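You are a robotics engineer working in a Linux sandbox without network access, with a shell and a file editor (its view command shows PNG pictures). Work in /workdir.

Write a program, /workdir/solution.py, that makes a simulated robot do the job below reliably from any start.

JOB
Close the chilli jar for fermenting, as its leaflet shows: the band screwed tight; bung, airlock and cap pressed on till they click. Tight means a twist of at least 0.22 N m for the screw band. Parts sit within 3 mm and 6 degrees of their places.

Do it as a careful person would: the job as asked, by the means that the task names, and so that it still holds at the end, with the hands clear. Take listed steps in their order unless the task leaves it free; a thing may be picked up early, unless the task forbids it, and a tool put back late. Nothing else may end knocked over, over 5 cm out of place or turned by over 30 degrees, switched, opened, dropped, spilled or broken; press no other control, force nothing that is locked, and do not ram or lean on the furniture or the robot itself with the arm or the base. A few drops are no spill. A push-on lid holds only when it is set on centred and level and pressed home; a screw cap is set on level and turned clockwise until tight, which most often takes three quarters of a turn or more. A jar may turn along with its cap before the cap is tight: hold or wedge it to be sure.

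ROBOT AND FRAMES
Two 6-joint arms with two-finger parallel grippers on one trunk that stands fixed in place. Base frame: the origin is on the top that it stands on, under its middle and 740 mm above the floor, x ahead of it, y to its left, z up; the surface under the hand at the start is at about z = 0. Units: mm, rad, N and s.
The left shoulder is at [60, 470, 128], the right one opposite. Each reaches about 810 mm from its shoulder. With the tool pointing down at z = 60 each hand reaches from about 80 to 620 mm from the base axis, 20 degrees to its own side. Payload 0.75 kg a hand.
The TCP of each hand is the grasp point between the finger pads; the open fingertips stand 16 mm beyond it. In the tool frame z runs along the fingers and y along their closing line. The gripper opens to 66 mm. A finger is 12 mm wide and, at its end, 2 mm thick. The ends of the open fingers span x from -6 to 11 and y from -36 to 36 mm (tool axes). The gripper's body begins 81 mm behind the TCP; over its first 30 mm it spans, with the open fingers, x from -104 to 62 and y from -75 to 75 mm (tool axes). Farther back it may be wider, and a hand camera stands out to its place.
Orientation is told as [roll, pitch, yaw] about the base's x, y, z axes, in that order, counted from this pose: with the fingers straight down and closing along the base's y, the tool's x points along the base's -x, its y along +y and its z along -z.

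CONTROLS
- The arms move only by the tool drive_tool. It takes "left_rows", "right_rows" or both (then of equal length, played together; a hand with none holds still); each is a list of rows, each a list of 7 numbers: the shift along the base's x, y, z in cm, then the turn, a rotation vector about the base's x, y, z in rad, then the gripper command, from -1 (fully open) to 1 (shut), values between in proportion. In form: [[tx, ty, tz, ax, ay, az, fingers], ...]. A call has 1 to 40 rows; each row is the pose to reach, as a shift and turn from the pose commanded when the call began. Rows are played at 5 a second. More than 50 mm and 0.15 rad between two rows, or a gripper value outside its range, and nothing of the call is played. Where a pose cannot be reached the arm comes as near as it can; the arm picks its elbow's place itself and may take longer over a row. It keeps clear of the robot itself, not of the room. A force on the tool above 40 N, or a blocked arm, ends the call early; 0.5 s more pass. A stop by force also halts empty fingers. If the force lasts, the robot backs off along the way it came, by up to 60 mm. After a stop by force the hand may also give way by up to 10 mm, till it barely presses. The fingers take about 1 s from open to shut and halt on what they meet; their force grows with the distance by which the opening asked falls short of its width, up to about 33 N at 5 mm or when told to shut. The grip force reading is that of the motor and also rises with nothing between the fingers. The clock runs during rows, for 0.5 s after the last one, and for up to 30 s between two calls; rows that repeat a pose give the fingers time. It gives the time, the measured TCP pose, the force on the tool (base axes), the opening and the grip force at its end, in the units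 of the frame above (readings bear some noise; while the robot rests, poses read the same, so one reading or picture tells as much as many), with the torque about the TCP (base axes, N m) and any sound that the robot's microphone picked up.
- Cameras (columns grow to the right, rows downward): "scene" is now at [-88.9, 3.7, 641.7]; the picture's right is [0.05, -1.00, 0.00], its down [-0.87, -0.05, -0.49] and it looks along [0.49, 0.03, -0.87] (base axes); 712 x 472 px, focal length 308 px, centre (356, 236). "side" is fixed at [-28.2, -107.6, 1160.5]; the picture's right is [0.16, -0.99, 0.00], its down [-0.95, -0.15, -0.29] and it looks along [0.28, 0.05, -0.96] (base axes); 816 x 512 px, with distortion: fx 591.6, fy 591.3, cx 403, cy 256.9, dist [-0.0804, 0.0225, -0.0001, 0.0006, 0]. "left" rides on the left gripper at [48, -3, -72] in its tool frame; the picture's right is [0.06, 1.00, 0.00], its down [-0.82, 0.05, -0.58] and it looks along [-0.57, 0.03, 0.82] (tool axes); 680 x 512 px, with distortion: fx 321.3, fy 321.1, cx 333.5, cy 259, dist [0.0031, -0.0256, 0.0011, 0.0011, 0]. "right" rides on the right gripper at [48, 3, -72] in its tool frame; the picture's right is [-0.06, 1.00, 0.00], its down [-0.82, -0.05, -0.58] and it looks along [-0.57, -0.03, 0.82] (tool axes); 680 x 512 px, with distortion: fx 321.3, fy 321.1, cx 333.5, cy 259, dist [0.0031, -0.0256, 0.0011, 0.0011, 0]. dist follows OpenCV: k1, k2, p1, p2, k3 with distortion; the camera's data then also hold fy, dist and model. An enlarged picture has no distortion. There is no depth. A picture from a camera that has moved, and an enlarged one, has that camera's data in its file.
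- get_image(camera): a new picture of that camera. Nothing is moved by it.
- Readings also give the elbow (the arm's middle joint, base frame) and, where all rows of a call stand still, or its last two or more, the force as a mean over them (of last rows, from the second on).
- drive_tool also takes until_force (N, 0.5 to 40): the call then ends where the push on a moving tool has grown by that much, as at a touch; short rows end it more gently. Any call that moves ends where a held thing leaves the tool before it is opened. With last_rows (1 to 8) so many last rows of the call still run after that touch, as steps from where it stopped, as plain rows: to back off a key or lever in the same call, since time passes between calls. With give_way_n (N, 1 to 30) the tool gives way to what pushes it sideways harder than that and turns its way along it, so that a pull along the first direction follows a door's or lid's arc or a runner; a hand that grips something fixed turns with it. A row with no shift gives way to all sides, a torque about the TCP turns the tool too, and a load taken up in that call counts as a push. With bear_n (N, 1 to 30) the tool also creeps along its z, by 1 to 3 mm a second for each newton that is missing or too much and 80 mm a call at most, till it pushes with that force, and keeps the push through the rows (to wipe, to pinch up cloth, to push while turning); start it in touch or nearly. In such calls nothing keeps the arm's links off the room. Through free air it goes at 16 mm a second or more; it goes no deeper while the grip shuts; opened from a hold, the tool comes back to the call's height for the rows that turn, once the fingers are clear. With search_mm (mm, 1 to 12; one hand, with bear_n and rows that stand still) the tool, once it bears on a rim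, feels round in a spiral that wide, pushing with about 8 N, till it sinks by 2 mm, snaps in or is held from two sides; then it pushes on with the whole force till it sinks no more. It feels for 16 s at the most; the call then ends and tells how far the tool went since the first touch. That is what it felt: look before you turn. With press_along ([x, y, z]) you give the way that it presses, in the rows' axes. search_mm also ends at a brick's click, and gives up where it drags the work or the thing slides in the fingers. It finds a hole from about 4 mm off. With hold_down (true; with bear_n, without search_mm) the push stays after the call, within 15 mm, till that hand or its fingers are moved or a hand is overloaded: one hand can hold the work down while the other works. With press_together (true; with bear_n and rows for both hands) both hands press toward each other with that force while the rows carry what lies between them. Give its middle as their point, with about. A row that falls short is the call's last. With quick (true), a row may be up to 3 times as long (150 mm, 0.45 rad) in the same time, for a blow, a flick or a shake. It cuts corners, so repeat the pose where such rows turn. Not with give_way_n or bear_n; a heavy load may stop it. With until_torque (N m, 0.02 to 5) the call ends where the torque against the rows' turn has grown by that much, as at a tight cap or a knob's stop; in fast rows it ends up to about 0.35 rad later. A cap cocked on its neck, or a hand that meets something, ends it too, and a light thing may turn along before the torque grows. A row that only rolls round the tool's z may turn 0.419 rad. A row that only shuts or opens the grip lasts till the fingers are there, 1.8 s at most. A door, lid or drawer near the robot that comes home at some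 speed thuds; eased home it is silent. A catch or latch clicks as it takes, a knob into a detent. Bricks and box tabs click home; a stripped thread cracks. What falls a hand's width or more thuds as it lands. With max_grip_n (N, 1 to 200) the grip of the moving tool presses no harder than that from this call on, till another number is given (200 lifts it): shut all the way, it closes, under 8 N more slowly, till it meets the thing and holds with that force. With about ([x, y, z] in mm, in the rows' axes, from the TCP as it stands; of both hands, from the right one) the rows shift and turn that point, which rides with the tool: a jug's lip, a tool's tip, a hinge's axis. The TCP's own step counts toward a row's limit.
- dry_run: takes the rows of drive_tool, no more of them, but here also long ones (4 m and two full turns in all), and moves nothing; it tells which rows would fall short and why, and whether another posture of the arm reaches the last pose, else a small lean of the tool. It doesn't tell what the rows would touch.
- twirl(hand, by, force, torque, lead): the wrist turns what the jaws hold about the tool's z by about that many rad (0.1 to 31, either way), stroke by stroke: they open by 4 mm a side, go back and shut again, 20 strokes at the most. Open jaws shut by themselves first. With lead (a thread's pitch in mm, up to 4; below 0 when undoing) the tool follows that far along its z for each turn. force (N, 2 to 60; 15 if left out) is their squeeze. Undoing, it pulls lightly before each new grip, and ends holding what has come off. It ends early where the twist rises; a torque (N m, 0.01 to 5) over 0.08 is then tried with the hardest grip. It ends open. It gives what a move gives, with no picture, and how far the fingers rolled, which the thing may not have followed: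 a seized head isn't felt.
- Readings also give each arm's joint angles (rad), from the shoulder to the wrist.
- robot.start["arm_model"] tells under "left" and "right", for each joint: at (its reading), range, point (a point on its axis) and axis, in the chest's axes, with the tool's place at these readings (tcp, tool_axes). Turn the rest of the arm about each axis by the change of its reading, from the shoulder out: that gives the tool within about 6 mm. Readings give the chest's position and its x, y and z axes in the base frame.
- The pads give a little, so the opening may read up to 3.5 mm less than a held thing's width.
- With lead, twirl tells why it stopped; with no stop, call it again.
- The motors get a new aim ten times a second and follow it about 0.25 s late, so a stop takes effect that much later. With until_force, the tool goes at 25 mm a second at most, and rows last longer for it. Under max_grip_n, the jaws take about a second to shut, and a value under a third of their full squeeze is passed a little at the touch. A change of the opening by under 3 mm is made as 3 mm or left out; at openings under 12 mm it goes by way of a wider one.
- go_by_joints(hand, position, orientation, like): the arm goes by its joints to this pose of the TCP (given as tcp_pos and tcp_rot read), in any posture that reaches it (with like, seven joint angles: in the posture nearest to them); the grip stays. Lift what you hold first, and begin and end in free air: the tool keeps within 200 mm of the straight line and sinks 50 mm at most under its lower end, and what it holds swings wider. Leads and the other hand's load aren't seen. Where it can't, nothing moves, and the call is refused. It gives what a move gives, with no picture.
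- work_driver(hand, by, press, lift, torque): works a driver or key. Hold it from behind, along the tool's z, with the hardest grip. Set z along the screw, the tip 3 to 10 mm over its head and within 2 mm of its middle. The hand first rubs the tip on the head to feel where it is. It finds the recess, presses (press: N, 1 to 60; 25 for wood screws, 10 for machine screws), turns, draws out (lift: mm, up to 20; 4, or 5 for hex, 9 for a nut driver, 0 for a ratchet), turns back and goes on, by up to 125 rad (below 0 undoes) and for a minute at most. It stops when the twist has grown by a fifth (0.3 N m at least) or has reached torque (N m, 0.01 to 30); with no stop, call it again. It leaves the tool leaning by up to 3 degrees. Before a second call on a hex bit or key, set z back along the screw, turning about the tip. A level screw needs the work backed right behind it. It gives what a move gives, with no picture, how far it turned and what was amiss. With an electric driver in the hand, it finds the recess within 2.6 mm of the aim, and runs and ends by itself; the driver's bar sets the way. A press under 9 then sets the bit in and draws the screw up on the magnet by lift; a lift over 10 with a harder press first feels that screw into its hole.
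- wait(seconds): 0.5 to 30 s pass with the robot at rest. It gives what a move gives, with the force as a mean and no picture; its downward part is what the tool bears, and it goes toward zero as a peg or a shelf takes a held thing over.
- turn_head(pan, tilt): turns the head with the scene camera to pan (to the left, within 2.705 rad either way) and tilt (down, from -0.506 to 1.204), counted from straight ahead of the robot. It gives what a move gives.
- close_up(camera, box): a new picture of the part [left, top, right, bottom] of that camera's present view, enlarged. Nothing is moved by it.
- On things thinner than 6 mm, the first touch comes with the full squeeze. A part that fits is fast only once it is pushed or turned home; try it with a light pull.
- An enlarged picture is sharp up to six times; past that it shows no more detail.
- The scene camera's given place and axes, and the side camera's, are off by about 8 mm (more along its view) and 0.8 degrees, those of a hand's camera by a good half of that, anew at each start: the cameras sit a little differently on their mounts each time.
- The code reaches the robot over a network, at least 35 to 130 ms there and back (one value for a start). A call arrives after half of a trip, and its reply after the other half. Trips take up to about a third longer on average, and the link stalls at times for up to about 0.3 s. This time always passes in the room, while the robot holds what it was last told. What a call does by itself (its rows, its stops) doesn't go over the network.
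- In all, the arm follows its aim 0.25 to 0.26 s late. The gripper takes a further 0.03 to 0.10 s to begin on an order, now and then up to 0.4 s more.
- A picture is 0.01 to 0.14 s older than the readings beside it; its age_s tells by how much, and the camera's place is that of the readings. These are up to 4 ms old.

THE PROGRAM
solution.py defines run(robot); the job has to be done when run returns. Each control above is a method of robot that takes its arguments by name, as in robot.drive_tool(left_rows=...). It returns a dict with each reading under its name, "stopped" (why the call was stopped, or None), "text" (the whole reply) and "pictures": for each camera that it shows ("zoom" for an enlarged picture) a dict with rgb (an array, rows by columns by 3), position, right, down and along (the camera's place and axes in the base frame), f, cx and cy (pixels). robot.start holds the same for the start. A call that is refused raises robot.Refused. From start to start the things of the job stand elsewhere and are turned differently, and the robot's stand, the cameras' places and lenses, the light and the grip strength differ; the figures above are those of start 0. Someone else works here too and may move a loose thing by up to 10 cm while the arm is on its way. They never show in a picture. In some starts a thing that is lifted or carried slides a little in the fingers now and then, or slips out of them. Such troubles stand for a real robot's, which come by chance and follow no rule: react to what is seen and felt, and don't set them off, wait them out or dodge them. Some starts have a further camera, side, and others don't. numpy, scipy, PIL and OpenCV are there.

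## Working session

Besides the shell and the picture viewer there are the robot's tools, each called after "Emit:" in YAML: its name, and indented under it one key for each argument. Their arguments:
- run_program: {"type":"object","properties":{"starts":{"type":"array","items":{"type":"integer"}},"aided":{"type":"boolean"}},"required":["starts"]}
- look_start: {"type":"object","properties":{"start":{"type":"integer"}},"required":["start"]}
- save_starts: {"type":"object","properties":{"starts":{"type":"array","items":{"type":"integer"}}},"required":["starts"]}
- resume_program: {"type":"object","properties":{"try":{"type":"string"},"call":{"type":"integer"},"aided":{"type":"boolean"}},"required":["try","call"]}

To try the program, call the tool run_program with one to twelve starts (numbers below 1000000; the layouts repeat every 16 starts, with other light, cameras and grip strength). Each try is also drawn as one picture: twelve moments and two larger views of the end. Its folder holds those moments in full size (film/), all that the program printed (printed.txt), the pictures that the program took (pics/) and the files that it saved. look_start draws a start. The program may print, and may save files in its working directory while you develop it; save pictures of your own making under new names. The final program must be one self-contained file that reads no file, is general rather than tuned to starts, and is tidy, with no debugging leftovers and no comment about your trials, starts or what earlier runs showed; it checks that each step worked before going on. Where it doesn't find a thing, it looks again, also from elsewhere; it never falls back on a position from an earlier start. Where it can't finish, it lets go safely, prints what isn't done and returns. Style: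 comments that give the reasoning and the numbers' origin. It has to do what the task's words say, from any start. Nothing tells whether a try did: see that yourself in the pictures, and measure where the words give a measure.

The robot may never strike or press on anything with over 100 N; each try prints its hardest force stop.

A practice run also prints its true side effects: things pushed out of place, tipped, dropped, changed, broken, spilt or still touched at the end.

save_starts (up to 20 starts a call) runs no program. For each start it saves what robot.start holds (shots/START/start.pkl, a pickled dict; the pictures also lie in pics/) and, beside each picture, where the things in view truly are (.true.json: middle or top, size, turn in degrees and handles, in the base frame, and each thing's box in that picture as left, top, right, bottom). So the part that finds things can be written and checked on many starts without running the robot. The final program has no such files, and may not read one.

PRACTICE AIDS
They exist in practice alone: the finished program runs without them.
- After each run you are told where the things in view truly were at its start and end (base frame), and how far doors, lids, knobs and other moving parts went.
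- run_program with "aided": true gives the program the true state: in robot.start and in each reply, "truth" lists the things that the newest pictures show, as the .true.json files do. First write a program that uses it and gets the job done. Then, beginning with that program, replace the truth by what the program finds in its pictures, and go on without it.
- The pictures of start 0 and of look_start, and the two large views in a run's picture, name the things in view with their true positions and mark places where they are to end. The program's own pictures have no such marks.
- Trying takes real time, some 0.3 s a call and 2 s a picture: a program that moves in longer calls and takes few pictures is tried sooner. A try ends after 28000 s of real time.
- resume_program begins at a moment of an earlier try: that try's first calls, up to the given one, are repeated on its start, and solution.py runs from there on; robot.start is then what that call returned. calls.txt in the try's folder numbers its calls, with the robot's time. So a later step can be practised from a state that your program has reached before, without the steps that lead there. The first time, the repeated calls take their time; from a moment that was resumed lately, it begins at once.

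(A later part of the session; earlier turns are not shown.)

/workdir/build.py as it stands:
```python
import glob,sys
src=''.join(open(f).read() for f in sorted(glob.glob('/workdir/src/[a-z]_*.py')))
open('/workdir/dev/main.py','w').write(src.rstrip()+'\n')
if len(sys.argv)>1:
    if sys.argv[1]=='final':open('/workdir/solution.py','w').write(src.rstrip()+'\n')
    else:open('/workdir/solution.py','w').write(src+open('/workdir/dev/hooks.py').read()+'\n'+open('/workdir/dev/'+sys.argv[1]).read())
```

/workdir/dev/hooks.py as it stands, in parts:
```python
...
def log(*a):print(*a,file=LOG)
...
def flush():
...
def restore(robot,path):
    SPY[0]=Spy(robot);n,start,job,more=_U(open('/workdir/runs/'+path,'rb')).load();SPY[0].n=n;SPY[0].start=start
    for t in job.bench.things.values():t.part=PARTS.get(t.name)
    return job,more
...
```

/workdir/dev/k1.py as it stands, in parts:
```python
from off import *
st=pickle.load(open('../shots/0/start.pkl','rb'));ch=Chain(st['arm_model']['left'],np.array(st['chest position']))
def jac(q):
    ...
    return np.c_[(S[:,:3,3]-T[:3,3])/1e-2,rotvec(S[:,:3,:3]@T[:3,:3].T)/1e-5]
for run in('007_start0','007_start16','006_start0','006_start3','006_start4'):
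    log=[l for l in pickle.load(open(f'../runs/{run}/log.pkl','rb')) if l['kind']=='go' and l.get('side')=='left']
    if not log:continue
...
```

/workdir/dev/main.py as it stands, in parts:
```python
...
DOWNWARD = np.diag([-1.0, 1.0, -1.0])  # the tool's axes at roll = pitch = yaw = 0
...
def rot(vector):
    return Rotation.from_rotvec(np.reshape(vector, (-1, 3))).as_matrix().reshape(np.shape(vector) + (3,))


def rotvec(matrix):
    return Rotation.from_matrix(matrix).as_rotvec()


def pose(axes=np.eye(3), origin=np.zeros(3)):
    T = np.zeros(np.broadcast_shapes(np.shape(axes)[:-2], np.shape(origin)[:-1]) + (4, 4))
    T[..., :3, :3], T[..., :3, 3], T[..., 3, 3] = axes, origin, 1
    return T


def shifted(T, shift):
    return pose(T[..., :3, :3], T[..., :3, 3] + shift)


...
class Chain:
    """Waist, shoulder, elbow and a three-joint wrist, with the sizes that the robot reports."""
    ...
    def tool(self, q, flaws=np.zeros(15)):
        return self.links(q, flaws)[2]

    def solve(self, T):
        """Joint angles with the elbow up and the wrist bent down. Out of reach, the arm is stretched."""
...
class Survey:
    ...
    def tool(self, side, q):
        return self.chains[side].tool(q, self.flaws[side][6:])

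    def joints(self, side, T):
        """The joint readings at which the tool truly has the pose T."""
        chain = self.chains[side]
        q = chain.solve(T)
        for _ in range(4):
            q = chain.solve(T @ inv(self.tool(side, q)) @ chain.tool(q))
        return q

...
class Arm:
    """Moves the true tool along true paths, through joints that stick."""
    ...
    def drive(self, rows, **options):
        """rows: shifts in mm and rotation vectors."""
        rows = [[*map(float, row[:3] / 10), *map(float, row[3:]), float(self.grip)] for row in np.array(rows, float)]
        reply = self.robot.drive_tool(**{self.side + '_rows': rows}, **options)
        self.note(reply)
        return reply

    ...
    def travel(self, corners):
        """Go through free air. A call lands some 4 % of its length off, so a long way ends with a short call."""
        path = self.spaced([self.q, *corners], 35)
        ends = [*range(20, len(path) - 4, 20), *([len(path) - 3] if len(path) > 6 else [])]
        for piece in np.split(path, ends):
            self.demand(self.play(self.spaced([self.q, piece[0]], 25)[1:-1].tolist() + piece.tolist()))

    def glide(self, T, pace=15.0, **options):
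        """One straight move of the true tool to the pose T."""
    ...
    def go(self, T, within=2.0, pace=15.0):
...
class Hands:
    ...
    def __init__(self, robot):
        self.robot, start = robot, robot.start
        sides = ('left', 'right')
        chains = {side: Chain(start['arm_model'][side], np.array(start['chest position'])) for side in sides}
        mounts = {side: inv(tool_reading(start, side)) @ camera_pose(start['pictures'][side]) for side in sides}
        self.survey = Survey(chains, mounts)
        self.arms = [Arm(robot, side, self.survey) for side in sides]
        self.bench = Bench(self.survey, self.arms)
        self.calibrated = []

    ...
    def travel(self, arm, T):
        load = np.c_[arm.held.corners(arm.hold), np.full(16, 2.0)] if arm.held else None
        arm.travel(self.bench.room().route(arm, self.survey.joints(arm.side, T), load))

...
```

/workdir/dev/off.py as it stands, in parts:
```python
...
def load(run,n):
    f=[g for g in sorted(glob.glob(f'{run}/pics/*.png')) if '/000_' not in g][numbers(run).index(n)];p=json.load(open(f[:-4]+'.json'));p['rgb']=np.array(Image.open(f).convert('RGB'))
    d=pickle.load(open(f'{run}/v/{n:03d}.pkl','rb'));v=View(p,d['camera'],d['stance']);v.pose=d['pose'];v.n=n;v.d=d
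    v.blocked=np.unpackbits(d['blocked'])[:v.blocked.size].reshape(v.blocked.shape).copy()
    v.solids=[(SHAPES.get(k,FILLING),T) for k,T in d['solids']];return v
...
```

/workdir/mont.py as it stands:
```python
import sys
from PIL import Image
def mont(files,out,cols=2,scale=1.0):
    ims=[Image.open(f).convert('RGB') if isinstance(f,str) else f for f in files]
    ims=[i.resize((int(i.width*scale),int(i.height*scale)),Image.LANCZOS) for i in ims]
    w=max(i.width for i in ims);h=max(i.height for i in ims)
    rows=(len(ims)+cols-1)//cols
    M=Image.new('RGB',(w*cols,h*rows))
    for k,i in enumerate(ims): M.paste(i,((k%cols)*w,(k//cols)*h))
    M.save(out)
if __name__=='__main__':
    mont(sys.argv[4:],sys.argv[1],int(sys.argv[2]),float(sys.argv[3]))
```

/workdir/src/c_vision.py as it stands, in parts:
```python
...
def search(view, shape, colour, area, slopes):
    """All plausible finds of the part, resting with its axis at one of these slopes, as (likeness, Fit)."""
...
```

View /workdir/tmp/a.png

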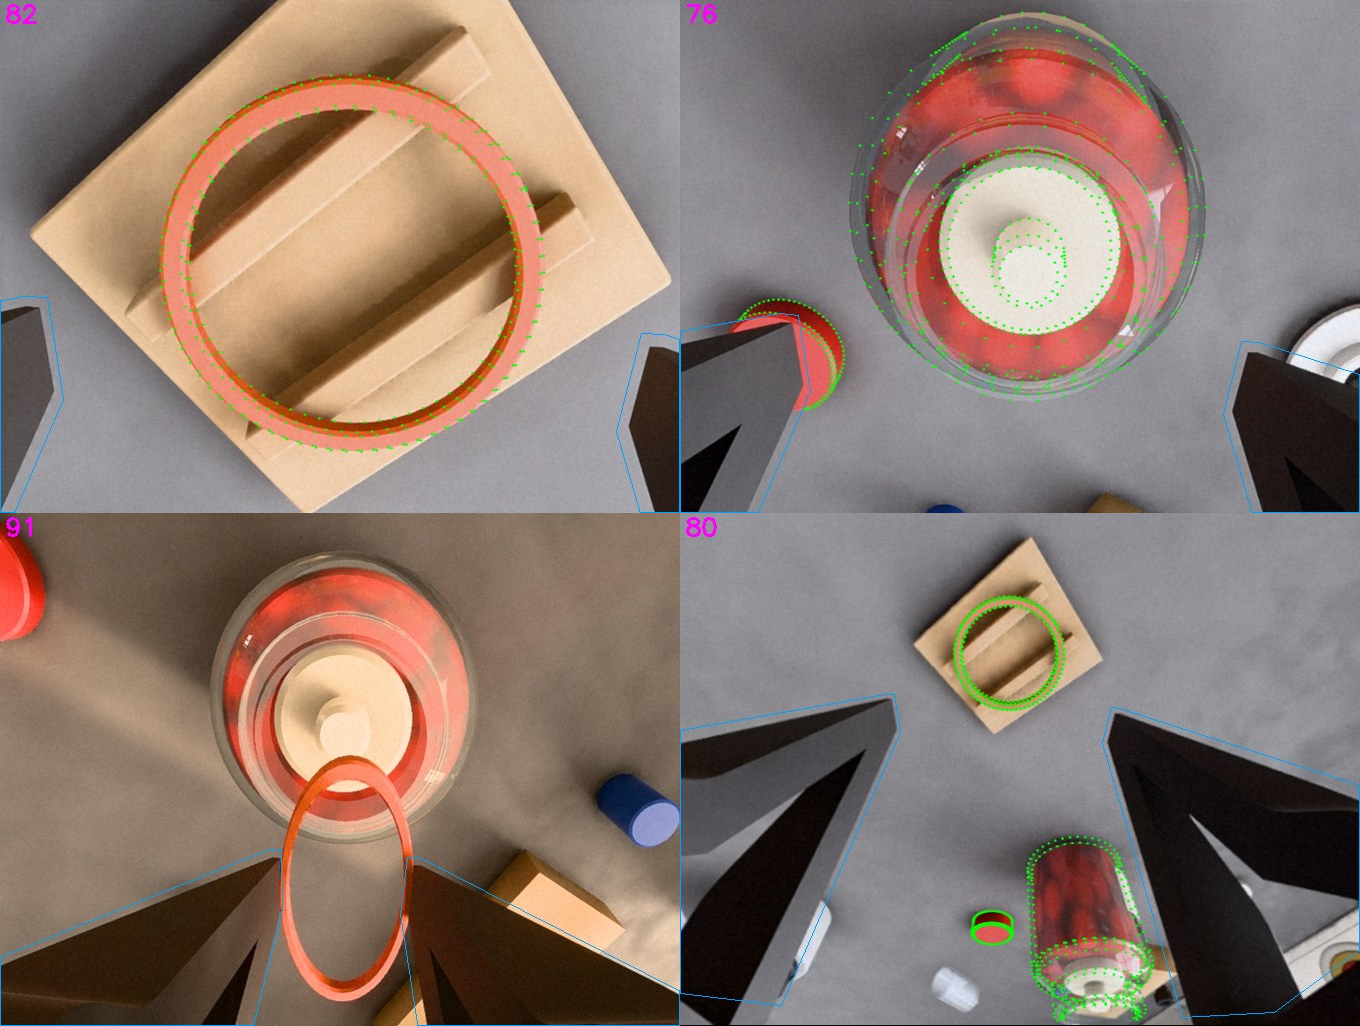

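```bash
cd /workdir
cat > dev/x4.py <<'E'
def run(robot):
    job,_=restore(robot,'010_start0/ck_weight.pkl');arm=job.arms[0];rng=np.random.default_rng(1)
    try:
        for c in ([136,297,80],[380,150,90]):
            T0=pose(rot(Z*1.0)@DOWNWARD,np.array(c,float));job.travel(arm,T0)
            for k in range(14):
                T=shifted(T0,rng.normal(0,2.5,3)*[1,1,1.5]);q0=arm.q;l0=arm.lead;goal=job.survey.joints('left',T)
                arm.glide(T);q1=arm.q;e=(arm.tool-T)[:3,3]
                arm.drive(np.zeros((5,6)))
                log('J want',((goal-q0)*1e3).round(1),'lead0',(l0*1e3).round(1),'err',((q1-goal)*1e3).round(1),'later',((arm.q-q1)*1e3).round(1),e.round(1))
    except Exception:traceback.print_exc();log(traceback.format_exc())
    flush()
E
python3 build.py x4.py; head -3 runs/010_start0/calls.txt; sed -n 74,78p runs/010_start0/calls.txt | cut -c1-150
```

```text
1 2.0 s drive_tool
2 3.1 s turn_head
3 3.2 s get_image
74 111.2 s drive_tool
75 112.7 s drive_tool
76 112.8 s close_up
77 114.1 s drive_tool
78 115.6 s drive_tool
```

Emit:
resume_program:
  try: "010_start0"
  call: 76

```text
start 0: the program ran to its end; ended at 194 s after 60 calls; force stops 0; side effects: none; picture: runs/011_start0/film.png
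truly, at the start (base frame, mm): chilli jar middle [244.0, 145.0, 53.0], turned 110.0 degrees; stoneware weight middle [338.0, 231.0, 11.0], turned -140.0 degrees; rubber seal middle [140.0, 297.0, 18.0], turned 55.0 degrees; lid insert middle [382.0, 151.0, 9.0], turned -54.0 degrees; airlock float middle [292.0, -2.0, 18.0], turned -159.0 degrees; screw band middle [383.0, 362.0, 10.0], turned -52.0 degrees; rubber bung middle [447.0, -39.0, 9.0], turned 165.0 degrees; airlock middle [201.0, -90.0, 16.0], turned -40.0 degrees; airlock cap middle [203.0, 41.0, 7.0], turned -119.0 degrees; oak stave middle [377.0, -425.0, 49.0], turned 180.0 degrees; fermenting jar leaflet middle [614.0, 255.0, 133.0], turned -89.0 degrees; oak stave middle [377.0, -387.0, 49.0], turned 180.0 degrees; oak stave middle [423.0, -425.0, 49.0], turned 180.0 degrees; oak stave middle [377.0, -349.0, 49.0], turned 180.0 degrees; oak stave middle [423.0, -387.0, 49.0], turned 180.0 degrees; top hoop middle [255.0, -470.0, 7.0], turned 90.0 degrees
truly, at the end (base frame, mm): chilli jar middle [244.0, 145.0, 53.0], turned 110.0 degrees; stoneware weight middle [244.0, 146.0, 91.0], turned 130.0 degrees; rubber seal middle [140.0, 297.0, 18.0], turned 55.0 degrees; lid insert middle [382.0, 151.0, 9.0], turned -54.0 degrees; airlock float middle [292.0, -2.0, 18.0], turned -159.0 degrees; screw band middle [383.0, 362.0, 10.0], turned -52.0 degrees; rubber bung middle [447.0, -39.0, 9.0], turned 165.0 degrees; airlock middle [201.0, -90.0, 16.0], turned -40.0 degrees; airlock cap middle [203.0, 41.0, 7.0], turned -119.0 degrees; airlock holder middle [370.0, -15.0, 13.0], turned -90.0 degrees; fermenting jar leaflet middle [614.0, 255.0, 133.0], turned -89.0 degrees; oak stave middle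 [377.0, -425.0, 49.0], turned 180.0 degrees; seal rest middle [140.0, 297.0, 8.0], turned 55.0 degrees; oak stave middle [377.0, -387.0, 49.0], turned 180.0 degrees; oak stave middle [423.0, -425.0, 49.0], turned 180.0 degrees; oak stave middle [377.0, -349.0, 49.0], turned 180.0 degrees
```

```bash
cd /workdir && grep "^J" runs/011_start0/log.txt | tr -s ' '
```

```text
J want [ -1.5 -12.7 5.7 -5.1 5.6 0.4] lead0 [ 4.5 -8.5 7.5 -2. -2.5 4. ] err [ 3. -4.3 2.2 -1.8 0.4 7.3] later [-1.3 0.2 0.2 1.4 1.2 -2. ] [-0.5 0.5 0.2]
J want [18.2 -4.1 1.8 0.4 2.4 14.5] lead0 [-3.2 -8.5 7.3 -2. 1.3 4. ] err [ 0.9 -0.1 0.8 -1.6 0. 0.1] later [ 0.6 -0.6 1.2 -0. -0.6 0.6] [ 0. 0.3 -0.2]
J want [-9.2 7.3 -5.5 1.7 -2.5 -8.4] lead0 [ 3.9 -7.9 5.5 0.7 2.5 3.4] err [ 3.2 7.6 1.9 1.6 0.2 -1. ] later [-2.1 1.1 -0.8 1.4 -3.7 1.2] [-1.2 0.6 -1.9]
J want [-8.3 -1.9 -8.5 -3. 4.2 -7.4] lead0 [-2.4 7.4 -6.7 -1. 1.2 -4. ] err [-5.2 -9.1 2.6 3.2 1.7 -8.3] later [-0.3 0.6 -1.9 0. 1.3 -0.4] [0. 0.9 1. ]
J want [ 19. 14.5 9.6 -3.3 -19.5 22.2] lead0 [-4.2 -8.5 -5.6 -2. 1.2 -3.6] err [-6.2 8.1 -3.4 1.4 -3.6 -4. ] later [ 2.3 0.5 0.8 -2. -0.1 3.2] [ 1.4 -1. -0.7]
J want [-13.3 -6.8 -1.4 0.5 5.9 -16.4] lead0 [ 2.2 8. 6.7 -0. -2.4 0.8] err [ 4.3 -4.3 0.8 -1.4 4. 3.7] later [ 0.8 -0.5 -0.7 -1.3 -0.4 1.5] [-0.9 0.6 0.6]
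J want [13.1 -0.3 -0.7 2.8 2.2 13.1] lead0 [-4.5 -8. -6.8 2. 2.5 -4. ] err [-0. -0.2 -0.5 -1.9 1.6 4.5] later [ 0.1 -1.4 -0.2 3.7 -0.8 0.3] [0.3 0.3 0.2]
J want [-14.5 -18.3 0.6 -1.8 19.2 -19.2] lead0 [ 4.4 -6.5 -6.7 -1.7 1.8 3.7] err [ 1.3 -2. -2.6 1.3 -2.6 -4. ] later [-0.4 -0.7 0.5 0. 0.2 -0.4] [ 0.2 -1.5 1.1]
J want [ 45.2 31.7 -1.9 -1.3 -22.7 50.5] lead0 [-4.1 -7.8 3.7 -2. 2.3 -3.6] err [-2.7 4.4 1.4 1.1 -1.7 1.6] later [-0.8 0.3 -1. 0.9 0.1 -1.2] [ 0.2 0.4 -1.2]
J want [-35.1 -18.3 3.9 -2. 11.1 -38.9] lead0 [ 4.5 8.2 -6.5 -2. -2.5 4. ] err [ 6.3 -4.5 -2.2 -1.8 -1.1 8.7] later [-0.6 -0.7 1.2 0. -0.6 -0.6] [-0.3 -1.4 1.4]
J want [-29. 31.7 -9.9 1.8 -14. -31.4] lead0 [-3.9 -7.8 6.3 -0.2 2.5 -3.4] err [-2.1 11.3 -4.2 -1.1 3.9 -4.7] later [-1.1 0.5 -1.2 1. 0.1 -1.6] [ 0.6 0.1 -1.1]
J want [ -5.6 -35.8 8.1 0.1 17.4 -2.4] lead0 [-3.4 8. -6.3 1. -2.5 -2.4] err [-1. -6.9 2.1 -1.2 -3.3 -4. ] later [-2. 0.3 0.5 1.3 0.9 -0.6] [ 0.5 -0.1 0.8]
J want [45.8 20.7 -5.8 -0.1 -8.5 47.4] lead0 [-2.5 -8.5 7. 0.7 1.6 -3.4] err [-4.1 2. 4.7 -2. -5.7 2.6] later [-1.1 -0.3 -0.6 1.9 -0.4 -2. ] [ 0.8 1. -1.6]
J want [ -4.4 3.8 4. 0.1 -7.6 -10.2] lead0 [ 4.5 8.5 -6.9 0.1 -2.1 4. ] err [ 3.9 0.1 -1.2 0.5 2.9 -0.5] later [-2.2 1.5 2. -0.2 -2.1 -3. ] [-0.8 -0.2 0.3]
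J want [ 6.2 4.8 -8.3 1.2 7. 3.8] lead0 [-4.5 8.5 7.5 2. -2.5 4. ] err [ 2.5 2.8 -2.7 -1.3 8.9 4.8] later [ 0.3 -0. -0.3 -0.3 -0.6 0.3] [-1.4 0.2 -0.5]
J want [ -7.2 -5.7 13.1 1.6 -15.4 -9.6] lead0 [ 4.2 8.5 -7.2 2. 2.5 3.7] err [-0.7 5.6 -1.3 2.2 -3.7 -8.3] later [-0.1 -0.8 0.9 0. -0.1 -0.1] [ 0.6 -0.7 -2.2]
J want [ -4.4 -10.2 -2.1 -2.2 11.6 3.1] lead0 [-4.4 -7.7 6.6 -0.2 -2.4 -3.9] err [ 0.6 0.7 -0.5 0.2 5.1 0.4] later [-0.1 0.5 -2.5 -0.2 1. -0. ] [-0.9 0.4 -0.2]
J want [ 5.6 -5. 19.8 0.1 -19.2 5.8] lead0 [-4.4 -8.5 -4.6 -1.8 1.5 3.6] err [-0.7 -0.9 -1.9 0.4 -2.1 3.3] later [ 0.2 -0.7 1.1 -0. -0.4 0.2] [ 0.9 -0.5 1. ]
J want [ 1. 15.9 -40.6 -0.4 29.6 -3. ] lead0 [ 4.3 -7.8 6.4 -2. -2.1 3.8] err [ 0.6 -10.2 7.5 -4. -3.2 3.4] later [ 0.2 3. -6.2 1.3 8.1 -0.2] [-0.5 1.2 2.5]
J want [ 3.3 7.9 13.8 2.7 -20.7 1. ] lead0 [ 3.6 5.5 -1.3 -2. -2.5 -3.8] err [ -0.4 6. -11.3 1.8 5.2 -3.1] later [ 0.2 -0.4 1.6 -0. -1.3 0.2] [ 1.3 -1.6 0.5]
J want [ -6. -11.1 27.3 -1.8 -16. -3.3] lead0 [ 4.3 8.5 5.9 2. -1.2 3.8] err [ 4.3 3. 2.3 -3.9 -2. 2.9] later [-0.1 -1.4 1.5 0. -0.1 -0.1] [-1.1 -0.6 -2. ]
J want [ 0.7 -9.9 2.5 3.9 4.1 2.1] lead0 [-4.4 -7.1 6. -2. -2.4 -3.9] err [-1. 5.3 -1.7 3.3 10.4 -1.9] later [ 0. -0.3 -0.6 -0. 0.9 2. ] [-1.4 1.1 -1.9]
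J want [ -6.4 4.3 3.1 -3.3 -21.4 -7.5] lead0 [ 2.8 -8.2 7.5 2. 1.6 2. ] err [-1.1 -5.4 0.7 -1. -6.2 1.5] later [-0.2 -0. 0.7 -0. -0.7 -0.1] [ 1.4 -0.4 2.2]
J want [-0.6 -2.7 -6.5 1. 20. -3.3] lead0 [-4.3 8.5 6.1 -2. -1.8 -3.9] err [ 0.8 2.2 -0.1 -1.5 1.5 3.3] later [-0.1 -0.8 -1.5 -0.2 1.4 -0. ] [-0.3 0.2 -1. ]
J want [ 5.3 -7. 3.2 1.7 1.1 2.7] lead0 [-4.4 -7.7 -6. 2. 1.1 -4. ] err [-2.8 -1.2 4.2 3.4 -5.7 -3.8] later [ 0.3 -0.4 0.7 -0. -0.3 0.3] [ 0.4 0.5 -0.7]
J want [ 0.1 24.5 -18.5 -3.4 -3.4 1.1] lead0 [ 4.2 -8.1 6.8 2. 2.5 3.7] err [ 0.9 -4. 0.4 -1.6 -5. 3.5] later [ 0.1 0.5 -1.1 1. 0.4 1.7] [ 0.7 -0.8 1.7]
J want [ 3.4 -10.6 -6.5 0.6 25.9 -1. ] lead0 [ 3.3 8. -6.4 -2. -2.5 2.3] err [ 1.9 0.4 5.3 -1.4 -2. -2.8] later [ 0.3 0.4 -2.4 0. 2. 0.3] [-1.2 0.4 -1.7]
J want [ 1.2 15.5 -3. 1.4 -16.2 5.9] lead0 [ 4.2 -8.5 -5.1 1.9 0.5 -1.5] err [ 1.3 -2.4 -2.1 -0.8 2.9 -1.4] later [ 0.3 0.7 -1.8 0. 1.1 0.3] [-0.2 -0.4 1.7]
```

```bash
cd /workdir/dev && cat > k2.py <<'E'
from off import *
np.set_printoptions(precision=1)
st=pickle.load(open('../shots/0/start.pkl','rb'));ch=Chain(st['arm_model']['left'],np.array(st['chest position']))
for run,sl in(('007_start0',slice(8,46)),('007_start16',slice(18,48))):
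    for l in [l for l in pickle.load(open(f'../runs/{run}/log.pkl','rb')) if l['kind']=='go'][sl]:
        q=ch.solve(pose(l['R'],l['p']));c=ch.solve(pose(l['cR'],l['cp']))
        print(re.sub(' +',' ',f"{l['t']} {l['cp'][1:]} {l['p']-l['cp']} {(q-c)*1e3} {(l['q'][[0,1,3,4,5,6]]-q)*1e3}"))
E
python3 k2.py
```

```text
8.1 [463. 200.] [ 0.6 3. -8.8] [-8.5 21.9 3.1 0.3 1. -8.5] [-0.9 -0.2 1.3 -0.3 1.4 -0.9]
8.9 [462. 200.] [ 0.5 2.6 -9. ] [-7.5 21.6 4.1 0.4 0.3 -7.5] [-0.8 -0. 0.4 -0.4 2.1 -0.7]
9.6 [461. 200.] [ 0.6 2.4 -9.1] [-7. 22. 4. 0.5 0. -7. ] [-1. -0.5 0.6 -0.5 2.3 -2. ]
10.4 [460. 200.] [ 0.3 2.6 -8.8] [-7.5 20.8 4.4 0.5 0.8 -7.6] [ 0.8 0.6 0.3 -0.5 1.5 -1.2]
11.1 [459. 200.] [ 0.2 2.6 -8.9] [-7.6 20.5 5.1 0.6 0.4 -7.6] [ 0. 0.8 -0.3 -0.6 1.9 0.1]
11.9 [458. 200.] [ 0.4 2.5 -8.9] [-7.3 21.2 4.3 0.7 0.5 -7.4] [ 0. 0.1 0.6 -0.7 1.8 0.1]
12.7 [457. 200.] [ 0.2 2.3 -8.8] [-6.8 20.5 4.8 0.8 0.7 -6.9] [ 0.7 0.6 0.2 -0.8 1.6 -1.2]
13.4 [457. 200.] [ 0.2 2.3 -8.8] [-6.8 20.5 4.8 0.8 0.7 -6.9] [ 0.7 0.6 0.2 -0.8 1.6 -1.2]
14.2 [457. 200.] [ 0.1 2.2 -8.8] [-6.5 20.1 5.2 0.8 0.6 -6.6] [ 0.5 1. -0.2 -0.8 1.6 -1.5]
14.9 [457. 200.] [ 0.1 2.2 -8.7] [-6.5 20.1 4.9 0.8 1. -6.6] [ 0.5 1. 0.1 -0.8 1.3 -1.5]
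15.7 [457. 200.] [ 0.1 2.2 -8.7] [-6.5 20.1 4.9 0.8 1. -6.6] [ 0.5 1. 0.1 -0.8 1.3 -1.5]
16.4 [452. 200.] [-0.1 2.1 -8.6] [-6.4 19.3 5.5 1.1 1.1 -8.5] [ 0.5 1.1 0.3 -1.1 1. 0.6]
17.2 [447. 200.] [-0.5 2.5 -8.7] [-7.6 17.9 7.6 1.5 0.5 -7.8] [-0.1 1.6 -0.6 -1.5 1.5 0. ]
18.0 [442. 200.] [-0.7 3.4 -8.5] [ -9.1 16.9 8.1 -0.3 1. -11.1] [-0.5 -0.6 0.3 0.3 0.6 -0.5]
18.7 [437. 200.] [-1.3 2.8 -8.8] [-7.6 16.4 9.8 0.4 1.9 -7.7] [ 0.2 0.6 0.3 -0.4 1.5 -1.7]
19.5 [432. 200.] [-1.6 3.2 -8.5] [-8.8 15. 10.4 0.7 2.6 -8.9] [-0.4 0.3 1.6 -0.7 0.4 -2.3]
20.2 [427. 200.] [-2.2 3.6 -8.3] [-9.8 12.7 12.6 1.1 2.8 -9.9] [ 0.9 0.8 -0.3 -1.1 -0.1 -0.9]
21.0 [422. 200.] [-2.8 2.7 -8.5] [-6.1 11.2 15.1 -0.5 2. -8.1] [-0.4 0.2 -0.3 2.5 2.2 -0.4]
21.7 [417. 200.] [-3.2 3.2 -8. ] [-7.4 9.4 15.6 -0.1 3.3 -7.5] [-0.7 -0.2 1.9 2.1 0.4 -2.6]
22.5 [412. 200.] [-3.9 3.1 -8.1] [-6.7 5.8 20.3 -0. 0.2 -8.8] [ 1.1 0.9 -1.7 2. 3. -0.9]
23.2 [407. 200.] [-3.4 3. -7.2] [-6.6 5.7 17.3 0. 1.3 -6.6] [-0.6 0.2 1.6 2. 1.3 -2.6]
24.0 [432. 200.] [-0.7 -1.3 -7.2] [ 3.4 16.4 4.4 0.6 3.4 3.4] [-0.6 1. 0.7 -0.6 1.7 -0.5]
24.8 [407. 200.] [-3. 3.1 -5.5] [ -7.1 7. 10.1 0.1 8.3 -11.1] [-0.1 -0. -0.2 1.9 1.3 -1.1]
25.5 [432. 200.] [ 0.3 -0.4 -5.7] [ 0.8 18.1 -2.8 0.4 7.8 0.7] [ 0.1 0.2 -1.1 -0.4 2.2 -0.8]
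26.3 [407. 200.] [-2.7 2.1 -5.6] [ -4.9 7.1 10.2 0.8 5.9 -10. ] [ 0.7 -0.2 -0.3 1.2 1.7 0.8]
27.0 [432. 200.] [ 0.6 -1.1 -5.7] [ 2.7 18. -2.8 0.3 5.8 2.6] [ 0.2 0.3 0.8 -0.3 0.2 0.2]
27.8 [407. 200.] [-2.4 1.7 -6.2] [-3.8 7.2 12.1 0.5 1.9 -6.8] [-0.4 -0.3 -0.2 1.5 1.6 -2.4]
28.5 [432. 200.] [ 0.1 -1.6 -5.8] [ 4.1 17.9 -2.3 0.6 7.4 6. ] [ 0.8 0.4 0.3 -0.6 0.6 -1.1]
29.3 [407. 200.] [-3. 0.4 -6.1] [ 0.4 7.4 11.6 -0.1 4.4 -4.7] [-0.6 -0.4 0.3 2.1 1.2 -0.5]
30.9 [432. 200.] [ 0.5 -2.4 -6.2] [ 6.3 18.3 -1.5 0.3 4.2 2.2] [ 0.6 -0. -0.5 -0.3 0.8 -1.4]
32.4 [407. 200.] [-2.5 2.6 -6.6] [-5.9 8.6 11.8 0.1 4. -6. ] [ 0.7 0.3 0.1 1.9 -0.4 -1.2]
34.0 [432. 200.] [ 0.1 -3.3 -6.7] [ 8.7 19.5 -1.2 0.6 5.8 4.6] [-0.8 -1.2 0.2 -0.6 0.3 0.3]
35.5 [407. 200.] [-2.3 1.7 -7.2] [-4. 9.2 13. 0.9 1. -6.1] [-0.2 -0.3 -0.1 -0.9 1.6 0.9]
37.1 [432. 200.] [ 0.4 -3.6 -7.1] [ 9.4 20.1 -0.6 0.6 3.6 5.4] [ 0.4 -1.8 -0.4 -0.6 1.5 1.5]
38.6 [407. 200.] [-2.1 2.8 -7. ] [-7. 9.2 12.4 0.8 1.6 -9.2] [-0.2 -0.2 0.5 -0.8 0.9 -0. ]
40.2 [432. 200.] [ 0.2 -2.7 -7.1] [ 7.1 19.1 0.6 0.5 3.4 3. ] [-0.2 -0.8 -1.6 -0.5 1.7 -0.1]
41.8 [407. 200.] [-2.4 3.9 -7. ] [-10. 8.3 13.5 0.9 2.4 -10.1] [ 0.8 -1.3 -0.6 -0.9 0.2 -1.1]
16.1 [470. 183.] [-0.5 -0.5 -3. ] [ 0.3 6.4 2.4 2. 1.2 -0. ] [-0.3 -0.2 -0.2 -0. 0.9 0. ]
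16.8 [470. 182.] [ 0. -0.5 -2.3] [ 0.3 7. -0.7 2. 2.7 -0. ] [-0.3 -1.3 1.1 -0. 0.6 0. ]
17.6 [470. 181.] [-0.2 -0.3 -2.6] [-0.3 6.5 0.9 2. 1.6 -0.6] [ 0.3 -1.4 0.8 -0. 0. 0.6]
18.3 [470. 180.] [-0.2 -0.3 -2.1] [-0.3 6.3 -0.5 2. 3.3 -0.6] [ 0.3 0.4 1.4 -0. -0.4 0.6]
19.1 [470. 179.] [-0.2 -0.3 -2. ] [-0.3 6.2 -0.8 2. 3.6 -0.6] [ 0.3 -0.1 -0. -0. -0.4 0.6]
19.9 [470. 178.] [-0.1 -0.3 -2.7] [0.8 7. 0.7 0. 1.4 0.8] [-0.8 -1.4 1.8 2. 1. -0.8]
20.6 [470. 177.] [-0.6 -0.4 -2.2] [1.1 5.7 0.5 0. 3.8 1.1] [-1.1 -0.7 0.2 -0. 0.9 -1.1]
21.4 [470. 176.] [-0.3 -0.4 -2. ] [ 1.1 6. -0.5 0. 3.5 1.1] [-1.1 0.5 -1.5 -0. 2.4 -1.1]
22.1 [470. 171.] [-0.2 -0.5 -1.5] [ 1.4 4.8 -0.7 0. 3. 1.4] [-1.4 -0.2 -0.6 -0. 2.3 -1.4]
22.9 [470. 166.] [-0.4 -0.5 -0.7] [ 1.4 3.7 -2.1 0. 5.4 1.4] [-1.4 -0.3 0.6 -0. 2.1 -1.4]
23.6 [470. 161.] [ 0. -0.3 -1. ] [ 0.8 5.2 -3. 0. 4.8 0.8] [-0.8 -0.3 0.7 -0. 1. -0.8]
24.4 [470. 156.] [-0.4 -0.3 -1.3] [ 0.8 5.5 -2.3 0. 5.8 0.8] [-0.8 -0.2 1.4 -0. -0.8 -0.8]
25.1 [470. 151.] [-0.3 -0.5 -1.7] [ 1.4 4.9 -0.2 0. 2.3 1.4] [-1.4 -0.6 -0.9 -0. 0.9 -1.4]
25.9 [470. 146.] [-0.7 -0.4 -1.9] [1.1 5.1 0.2 0. 3.7 1.1] [-1.1 -1.1 0.7 -0. 0.8 -1.1]
26.6 [470. 141.] [-0.1 -0.2 -2.1] [ 0.6 6. -0.2 0. 1.2 0.6] [-0.6 0.5 -0.6 -0. 1.5 -0.6]
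27.4 [470. 136.] [-0.6 -0.2 -2.4] [0.6 6.1 0.7 0. 2.2 0.6] [-0.6 -1.3 1. -0. 0.7 -0.6]
28.2 [470. 161.] [ -3.5 -0.5 -14.7] [ 1.4 25.9 18.8 0.1 -4.7 1.4] [-1.4 -0. -0. -0.1 1.5 -1.4]
28.9 [470. 136.] [-0.3 -0.2 -1.4] [ 0.6 5.4 -1.9 0. 4.5 0.6] [-0.6 -0.6 -1.4 -0. 0.4 -0.6]
29.7 [470. 161.] [ -3.8 -0.4 -15.2] [ 1.1 26.7 19.6 0. -4.3 1.1] [-1.1 -0.8 0.1 -0. 0. -1.1]
30.4 [470. 136.] [ 0.2 -0.2 -1.6] [ 0.6 7.2 -3.5 0. 4.3 0.6] [-0.6 -0.4 -1.8 -0. 0.6 -0.6]
31.2 [470. 161.] [ -3.3 -0.3 -15.5] [ 0.8 27.2 19.9 0. -7.1 0.8] [-0.8 0.7 -1.1 -0. 2.9 -0.8]
31.9 [470. 136.] [ 0.3 -0.3 -1.8] [ 0.8 8.3 -4.2 0. 4.9 0.8] [-0.8 -1.5 0.9 -0. 0. -0.8]
32.7 [470. 161.] [ -3.7 -0.3 -15. ] [ 0.8 26.8 18.7 0. -3.5 0.8] [-0.8 -0.9 0. -0. 0.3 -0.8]
33.5 [470. 136.] [-0.4 0. -2.1] [ 0. 6.4 -0.7 0. 3.3 0. ] [ 0. 0.4 -0.6 0. -0.4 0. ]
35.0 [470. 136.] [-0.5 0. -2.9] [0. 6.9 1.4 0. 0.6 0. ] [ 0. -0.1 0.3 0. 1.3 0. ]
36.6 [470. 136.] [-0.7 0. -3.2] [0. 7.8 1.3 0. 1.8 0. ] [ 0. -1. 0.4 0. 0.1 0. ]
38.1 [470. 136.] [-0.9 -0.2 -3.7] [0.6 7.7 3.2 0. 0. 0.6] [-0.6 -0.9 0.5 -0. 1.9 -0.6]
39.7 [470. 136.] [-1.1 -0.2 -3.9] [0.6 7.9 3.7 0. 0.4 0.6] [-0.6 -1.1 0. -0. 1.5 -0.6]
```

```bash
cd /workdir && cat > dev/x4.py <<'E'
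def exact(arm,T,S,margin,hold,relax):
    goal=arm.survey.joints(arm.side,T);side=np.array([1,1,1,1,-1,1.])
    origin=arm.chain.tool(arm.q+arm.lead-arm.DROOP)
    aims=[goal-side*(S+margin)]*2+[goal+side*S]*hold+[goal+side*S*relax]
    A=arm.chain.tool(np.array(aims)-arm.DROOP)
    arm.drive(np.c_[A[:,:3,3]-origin[:3,3],rotvec(A[:,:3,:3]@origin[:3,:3].T)]);arm.lead=side*S*relax
    return goal
def run(robot):
    job,_=restore(robot,'010_start0/ck_weight.pkl');arm=job.arms[0];rng=np.random.default_rng(1)
    S=np.array([5.5,10,10,2,4,4])/1e3;Arm.STICTION=S
    try:
        for c in ([136,297,80],[380,150,90]):
            T0=pose(rot(Z*1.0)@DOWNWARD,np.array(c,float));job.travel(arm,T0)
            for hold,relax in((2,1),(4,.3)):
              for k in range(10):
                T=shifted(T0,rng.normal(0,1.5,3))
                goal=exact(arm,T,S,np.array([4,4,4,2,3,4])/1e3,hold,relax);q1=arm.q;e=(arm.tool-T)[:3,3]
                if k%3==2:arm.drive(np.zeros((5,6)))
                log('J',hold,'err',((q1-goal)*1e3).round(1),'later',((arm.q-q1)*1e3).round(1),e.round(1))
    except Exception:traceback.print_exc();log(traceback.format_exc())
    flush()
E
python3 build.py x4.py
```

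```text
(no output)
```

Emit:
resume_program:
  try: "010_start0"
  call: 76

```text
start 0: the program ran to its end; ended at 212 s after 56 calls; force stops 0; side effects: none; picture: runs/012_start0/film.png
truly, at the start (base frame, mm): chilli jar middle [244.0, 145.0, 53.0], turned 110.0 degrees; stoneware weight middle [338.0, 231.0, 11.0], turned -140.0 degrees; rubber seal middle [140.0, 297.0, 18.0], turned 55.0 degrees; lid insert middle [382.0, 151.0, 9.0], turned -54.0 degrees; airlock float middle [292.0, -2.0, 18.0], turned -159.0 degrees; screw band middle [383.0, 362.0, 10.0], turned -52.0 degrees; rubber bung middle [447.0, -39.0, 9.0], turned 165.0 degrees; airlock middle [201.0, -90.0, 16.0], turned -40.0 degrees; airlock cap middle [203.0, 41.0, 7.0], turned -119.0 degrees; oak stave middle [377.0, -425.0, 49.0], turned 180.0 degrees; fermenting jar leaflet middle [614.0, 255.0, 133.0], turned -89.0 degrees; oak stave middle [377.0, -387.0, 49.0], turned 180.0 degrees; oak stave middle [423.0, -425.0, 49.0], turned 180.0 degrees; oak stave middle [377.0, -349.0, 49.0], turned 180.0 degrees; oak stave middle [423.0, -387.0, 49.0], turned 180.0 degrees; top hoop middle [255.0, -470.0, 7.0], turned 90.0 degrees
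truly, at the end (base frame, mm): chilli jar middle [244.0, 145.0, 53.0], turned 110.0 degrees; stoneware weight middle [244.0, 146.0, 91.0], turned 130.0 degrees; rubber seal middle [140.0, 297.0, 18.0], turned 55.0 degrees; lid insert middle [382.0, 151.0, 9.0], turned -54.0 degrees; airlock float middle [292.0, -2.0, 18.0], turned -159.0 degrees; screw band middle [383.0, 362.0, 10.0], turned -52.0 degrees; rubber bung middle [447.0, -39.0, 9.0], turned 165.0 degrees; airlock middle [201.0, -90.0, 16.0], turned -40.0 degrees; airlock cap middle [203.0, 41.0, 7.0], turned -119.0 degrees; airlock holder middle [370.0, -15.0, 13.0], turned -90.0 degrees; fermenting jar leaflet middle [614.0, 255.0, 133.0], turned -89.0 degrees; oak stave middle [377.0, -425.0, 49.0], turned 180.0 degrees; oak stave middle [377.0, -387.0, 49.0], turned 180.0 degrees; seal rest middle [140.0, 297.0, 8.0], turned 55.0 degrees; oak stave middle [423.0, -425.0, 49.0], turned 180.0 degrees; oak stave middle [377.0, -349.0, 49.0], turned 180.0 degrees
```

```bash
cd /workdir && grep "^J" runs/012_start0/log.txt | tr -s ' ' | sed 's/later \[0. 0. 0. 0. 0. 0.\]//'
```

```text
J 2 err [ 5.6 8.6 -0.6 -3.1 4.7 10.6]  [-0.9 0.8 -1.5]
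J 2 err [-0.6 5.3 -3.9 -0.3 0.9 0.1]  [ 0.5 -0.8 0. ]
J 2 err [ 1. -6.6 8.9 0.8 -9.3 -2.7] later [ 2.1 0. 1.5 -1.4 0.6 4.8] [-0.6 0.7 -1.1]
J 2 err [-0.8 1.4 -3.7 4.4 2.9 -2.3]  [-0.3 -0.8 0.7]
J 2 err [-6.5 -0.7 -0.4 2. 4.4 -3.9]  [0.5 1. 0.2]
J 2 err [ 7.3 -1.4 1.7 -4.5 -1.6 4.1] later [ 1.8 0.5 0.4 -2. 0.3 3.8] [-0.6 -0.1 -0.2]
J 2 err [-10.4 1.6 -2.7 3.6 1. -8.5]  [ 1.5 -0.1 0.4]
J 2 err [-0.5 4.4 -0.8 0.3 0.8 0.8]  [ 0. 0.1 -0.6]
J 2 err [ 0.9 -2.9 2. 0.7 -4.8 -2.7] later [ 0.6 -0.6 1.2 -0. -0.6 0.6] [-0.1 -0.5 0. ]
J 2 err [ 1.8 1.1 0.4 1.6 -0.4 -0.4]  [-0.6 -0.2 -0.3]
J 4 err [-4. 0.9 3.6 -4.9 0.5 6.1]  [ 0.9 1.9 -1.1]
J 4 err [ 1.2 0.8 -4.8 2.6 7. -3.6]  [-0.5 -0.5 1.1]
J 4 err [ 4.2 -2.8 -0.7 -0.9 -4.9 3.4] later [ 0.5 -0.1 0.1 -0. 0. 0.5] [-0.1 -1.5 0.7]
J 4 err [ 3.9 6.6 -0.9 -1.2 0.8 3.3]  [-0.6 -0. -1. ]
J 4 err [-3.7 -0.1 -1. -0.3 3.3 -1. ]  [0.6 0.6 0.3]
J 4 err [ 1.9 -6.2 3.9 -1. 0.1 3.1]  [-0.6 0.9 0.1]
J 4 err [-6.8 0. 0.7 2.7 -2.7 -9.5]  [ 0.9 0.1 -0.2]
J 4 err [ 0.5 3.1 -2.1 1.5 0.2 3.5]  [-0.1 -0.6 -0. ]
J 4 err [ 6.4 -1. -3.4 -4.2 -1.9 3. ]  [ 0.2 -1.7 1.1]
J 4 err [-2.5 -0.8 1.7 3.9 1.2 -5.7]  [-0.5 0.6 -0.3]
J 2 err [ 5.1 1.2 6.5 -2.1 -1.9 0.9]  [-2.5 -0.2 -2.4]
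J 2 err [-1.8 -2. 1.5 0.4 -5.6 -5.8]  [ 1. -0. 0.5]
J 2 err [ 0.3 -2.2 -3.8 -2.3 6.8 5. ] later [ 0.5 0.2 1.1 1.3 -0.6 -1.8] [0.1 0.3 2.1]
J 2 err [ 2.9 1.4 -3.4 -1.5 -2.6 5.4]  [ 0.3 -1.7 0.3]
J 2 err [-2. 3.6 -4.8 5.2 5.4 0.3]  [ 0.1 -0.2 -0.2]
J 2 err [ 0.7 -5. 5.1 -1.1 -3.8 -3.9] later [ 0.1 0.8 0.2 0.5 1. -0. ] [-0.5 0.3 0.8]
J 2 err [ 0.6 2.4 1.6 -1.5 -0.3 -2. ]  [-0.3 0.4 -1.6]
J 2 err [ 1.4 -1.5 -2.4 -2.5 5. 8. ]  [-0.3 0.1 1.4]
J 2 err [-1.1 4.9 -1.5 1.2 1.6 -2.4] later [ 0.2 -0.5 1.4 -0. -1. 0.2] [ 0.1 0.2 -1.8]
J 2 err [ -2.3 -3.7 10.1 0.7 -11.6 -4.4]  [ 0.3 1. -1.2]
J 4 err [-1.8 -1.4 -7.7 0.5 11.3 -4.2]  [0.5 0.5 2.8]
J 4 err [ 1.5 1.1 2.2 -1.1 2.4 1. ]  [-1.2 0.5 -1.1]
J 4 err [ 1.8 2.2 -2.8 0.9 -6.5 3.6] later [ 0.2 -0.2 0.4 -0. -0.1 0.2] [ 0.7 -2.1 -0.2]
J 4 err [ 2.7 1.7 3.9 -1.1 0.2 4.9]  [-1.6 0.2 -1.9]
J 4 err [-2.6 -0.6 -1.1 2.2 2.4 -2.5]  [0.4 0.6 0.6]
J 4 err [-1.7 -4.6 -0.1 -2. -1.7 -1.1] later [-0.8 0.2 -0.3 2.1 -0.4 -0.5] [1.2 0.4 2.1]
J 4 err [-0.8 1.8 -2.9 0.7 -4. 1. ]  [ 1.3 -0.9 0. ]
J 4 err [-0.3 6.2 7.4 -1.5 2.4 -2.7]  [-1.8 2.3 -4.9]
J 4 err [ 2.6 -0.2 -5.4 -1.2 2.1 -0.1] later [ 0. 0.8 -2. 1.3 -2.3 -0.3] [ 0.2 -1.5 1.7]
J 4 err [ -3.3 2.1 -10.7 3.7 2.8 -0.7]  [ 2.3 -1.2 2.1]
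```

```bash
cd /workdir && python3 - <<'E'
import re,numpy as np
np.set_printoptions(precision=1,suppress=True)
L=[l for l in open('runs/012_start0/log.txt') if l.startswith('  #')]
prev=None
for l in L[:42]:
    n=re.search(r' n(\d+) ',l).group(1);c=np.array(re.search(r'\[(.*?)\]',l).group(1).split(),float);p=np.array(eval(re.search(r' p (\[.*?\])',l).group(1)))
    if prev is not None and (n in'5' or np.abs(c).max()>30):print(n,c,p-prev,(p-prev-c))
    prev=p
E
tail -3 runs/012_start0/calls.txt
```

```text
5 [ -9.8  22.1 -17. ] [ -9.4  22.  -16.5] [ 0.4 -0.1  0.5]
5 [-0.5  2.5 -3.4] [-1.1  2.5 -0.9] [-0.6 -0.   2.5]
5 [-1.6 -0.7  1.7] [-1.1 -1.5  1.7] [ 0.5 -0.8  0. ]
5 [ 0.7  0.3 -0.1] [ 0.   1.  -1.2] [-0.7  0.7 -1.1]
5 [0. 0. 0.] [-0.4  0.5 -0.4] [-0.4  0.5 -0.4]
5 [ 1.7 -1.7  1.3] [ 2.  -2.8  2.4] [ 0.3 -1.1  1.1]
5 [-1.3  0.5 -2.2] [-0.7  1.5 -2. ] [0.6 1.  0.2]
5 [ 1.5 -0.7  0.1] [ 0.8 -0.8 -0.1] [-0.7 -0.1 -0.2]
5 [0. 0. 0.] [-0.1  0.2 -0.2] [-0.1  0.2 -0.2]
5 [-1.8 -0.6  0.6] [ 0.2 -0.6  1.2] [ 1.9 -0.1  0.6]
5 [-0.7  2.4  1.1] [-0.7  2.5  0.5] [ 0.   0.1 -0.6]
5 [-3.9 -5.  -1.2] [-4.  -5.5 -1.1] [-0.1 -0.5  0.1]
5 [0. 0. 0.] [-0.2  0.2 -0.2] [-0.2  0.2 -0.2]
5 [3.8 3.8 0.4] [3.3 3.4 0.4] [-0.5 -0.4 -0. ]
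5 [0. 0. 0.] [-0.1  0.   0. ] [-0.1  0.   0. ]
5 [0. 0. 0.] [0. 0. 0.] [0. 0. 0.]
5 [0. 0. 0.] [0. 0. 0.] [0. 0. 0.]
10 [ 198.6 -132.9   59.4] [ 194.6 -133.6   53.8] [-4.  -0.7 -5.6]
5 [ 47.4  -9.1 -49.6] [ 51.6 -11.  -44.8] [ 4.2 -1.9  4.8]
5 [-5.8 -4.6 -0.6] [-4.7 -1.2 -3. ] [ 1.1  3.4 -2.4]
5 [0.8 0.1 3.2] [1.8 0.1 3.7] [ 1.1 -0.   0.5]
5 [ 1.   0.8 -2.3] [ 1.1  1.2 -0.2] [0.1 0.3 2.1]
5 [0. 0. 0.] [-0.5 -0.2 -0.4] [-0.5 -0.2 -0.4]
5 [-0.1  0.4 -0. ] [ 0.7 -1.2  0.7] [ 0.8 -1.6  0.7]
5 [-1.9  1.1  0.5] [-1.8  0.9  0.2] [ 0.1 -0.2 -0.3]
5 [ 2.5 -1.5 -2.3] [ 2.  -1.2 -1.5] [-0.5  0.3  0.8]
5 [0. 0. 0.] [-0.3  0.1 -0.4] [-0.3  0.1 -0.4]
5 [-0.9 -0.6  2.6] [-1.1 -0.2  1.4] [-0.2  0.4 -1.2]
5 [ 0.8 -2.2 -1.4] [ 0.5 -2.1  0. ] [-0.3  0.1  1.4]
5 [ 1.4  3.4 -0.6] [ 1.5  3.7 -2.4] [ 0.1  0.3 -1.8]
5 [0. 0. 0.] [-0.2  0.1 -0.2] [-0.2  0.1 -0.2]
130 208.8 s drive_tool
131 210.4 s drive_tool
132 212.3 s drive_tool
```

```bash
cd /workdir && cat > dev/x4.py <<'E'
def run(robot):
    job,_=restore(robot,'010_start0/ck_weight.pkl');arm=job.arms[0];rng=np.random.default_rng(1)
    S=np.array([5.5,10,10,2,4,4])/1e3;side=np.array([1,1,1,1,-1,1.])
    try:
        T0=pose(rot(Z*1.0)@DOWNWARD,np.array([380,150,90.]));job.travel(arm,T0);arm.go(T0)
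        c=arm.q+arm.lead-arm.DROOP;cur=[c]
        def play(aims):
            o=arm.chain.tool(cur[0]);A=arm.chain.tool(np.array(aims));cur[0]=aims[-1]
            arm.drive(np.c_[A[:,:3,3]-o[:3,3],rotvec(A[:,:3,:3]@o[:3,:3].T)])
        lo,hi=c-side*(S+.005),c+side*S
        for mode in('fast','slow','split','zero'):
            E=[]
            for k in range(7):
                if mode=='fast':play([lo,lo,hi,hi,hi])
                if mode=='slow':play([lo,lo]+list(np.linspace(lo,hi,14))+[hi])
                if mode=='split':play([lo,lo,hi-side*.006,hi-side*.006]);play([hi,hi])
                if mode=='zero':play([hi+side*.002*(k+1)]*2)
                E.append(np.r_[(arm.q-cur[0])*1e3,(arm.tool-T0)[:3,3]]);log('J',mode,E[-1].round(1))
            log('J sd',np.std(E,0))
    except Exception:traceback.print_exc();log(traceback.format_exc())
    flush()
E
python3 build.py x4.py
```

```text
(no output)
```

Emit:
resume_program:
  try: "010_start0"
  call: 76

```text
start 0: the program ran to its end; ended at 181 s after 38 calls; force stops 0; side effects: none; picture: runs/013_start0/film.png
truly, at the start (base frame, mm): chilli jar middle [244.0, 145.0, 53.0], turned 110.0 degrees; stoneware weight middle [338.0, 231.0, 11.0], turned -140.0 degrees; rubber seal middle [140.0, 297.0, 18.0], turned 55.0 degrees; lid insert middle [382.0, 151.0, 9.0], turned -54.0 degrees; airlock float middle [292.0, -2.0, 18.0], turned -159.0 degrees; screw band middle [383.0, 362.0, 10.0], turned -52.0 degrees; rubber bung middle [447.0, -39.0, 9.0], turned 165.0 degrees; airlock middle [201.0, -90.0, 16.0], turned -40.0 degrees; airlock cap middle [203.0, 41.0, 7.0], turned -119.0 degrees; oak stave middle [377.0, -425.0, 49.0], turned 180.0 degrees; fermenting jar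 leaflet middle [614.0, 255.0, 133.0], turned -89.0 degrees; oak stave middle [377.0, -387.0, 49.0], turned 180.0 degrees; oak stave middle [423.0, -425.0, 49.0], turned 180.0 degrees; oak stave middle [377.0, -349.0, 49.0], turned 180.0 degrees; oak stave middle [423.0, -387.0, 49.0], turned 180.0 degrees; top hoop middle [255.0, -470.0, 7.0], turned 90.0 degrees
truly, at the end (base frame, mm): chilli jar middle [244.0, 145.0, 53.0], turned 110.0 degrees; stoneware weight middle [244.0, 146.0, 91.0], turned 130.0 degrees; rubber seal middle [140.0, 297.0, 18.0], turned 55.0 degrees; lid insert middle [382.0, 151.0, 9.0], turned -54.0 degrees; airlock float middle [292.0, -2.0, 18.0], turned -159.0 degrees; screw band middle [383.0, 362.0, 10.0], turned -52.0 degrees; rubber bung middle [447.0, -39.0, 9.0], turned 165.0 degrees; airlock middle [201.0, -90.0, 16.0], turned -40.0 degrees; airlock cap middle [203.0, 41.0, 7.0], turned -119.0 degrees; airlock holder middle [370.0, -15.0, 13.0], turned -90.0 degrees; fermenting jar leaflet middle [614.0, 255.0, 133.0], turned -89.0 degrees; oak stave middle [377.0, -425.0, 49.0], turned 180.0 degrees; seal rest middle [140.0, 297.0, 8.0], turned 55.0 degrees; oak stave middle [377.0, -387.0, 49.0], turned 180.0 degrees; oak stave middle [423.0, -425.0, 49.0], turned 180.0 degrees; oak stave middle [377.0, -349.0, 49.0], turned 180.0 degrees
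```

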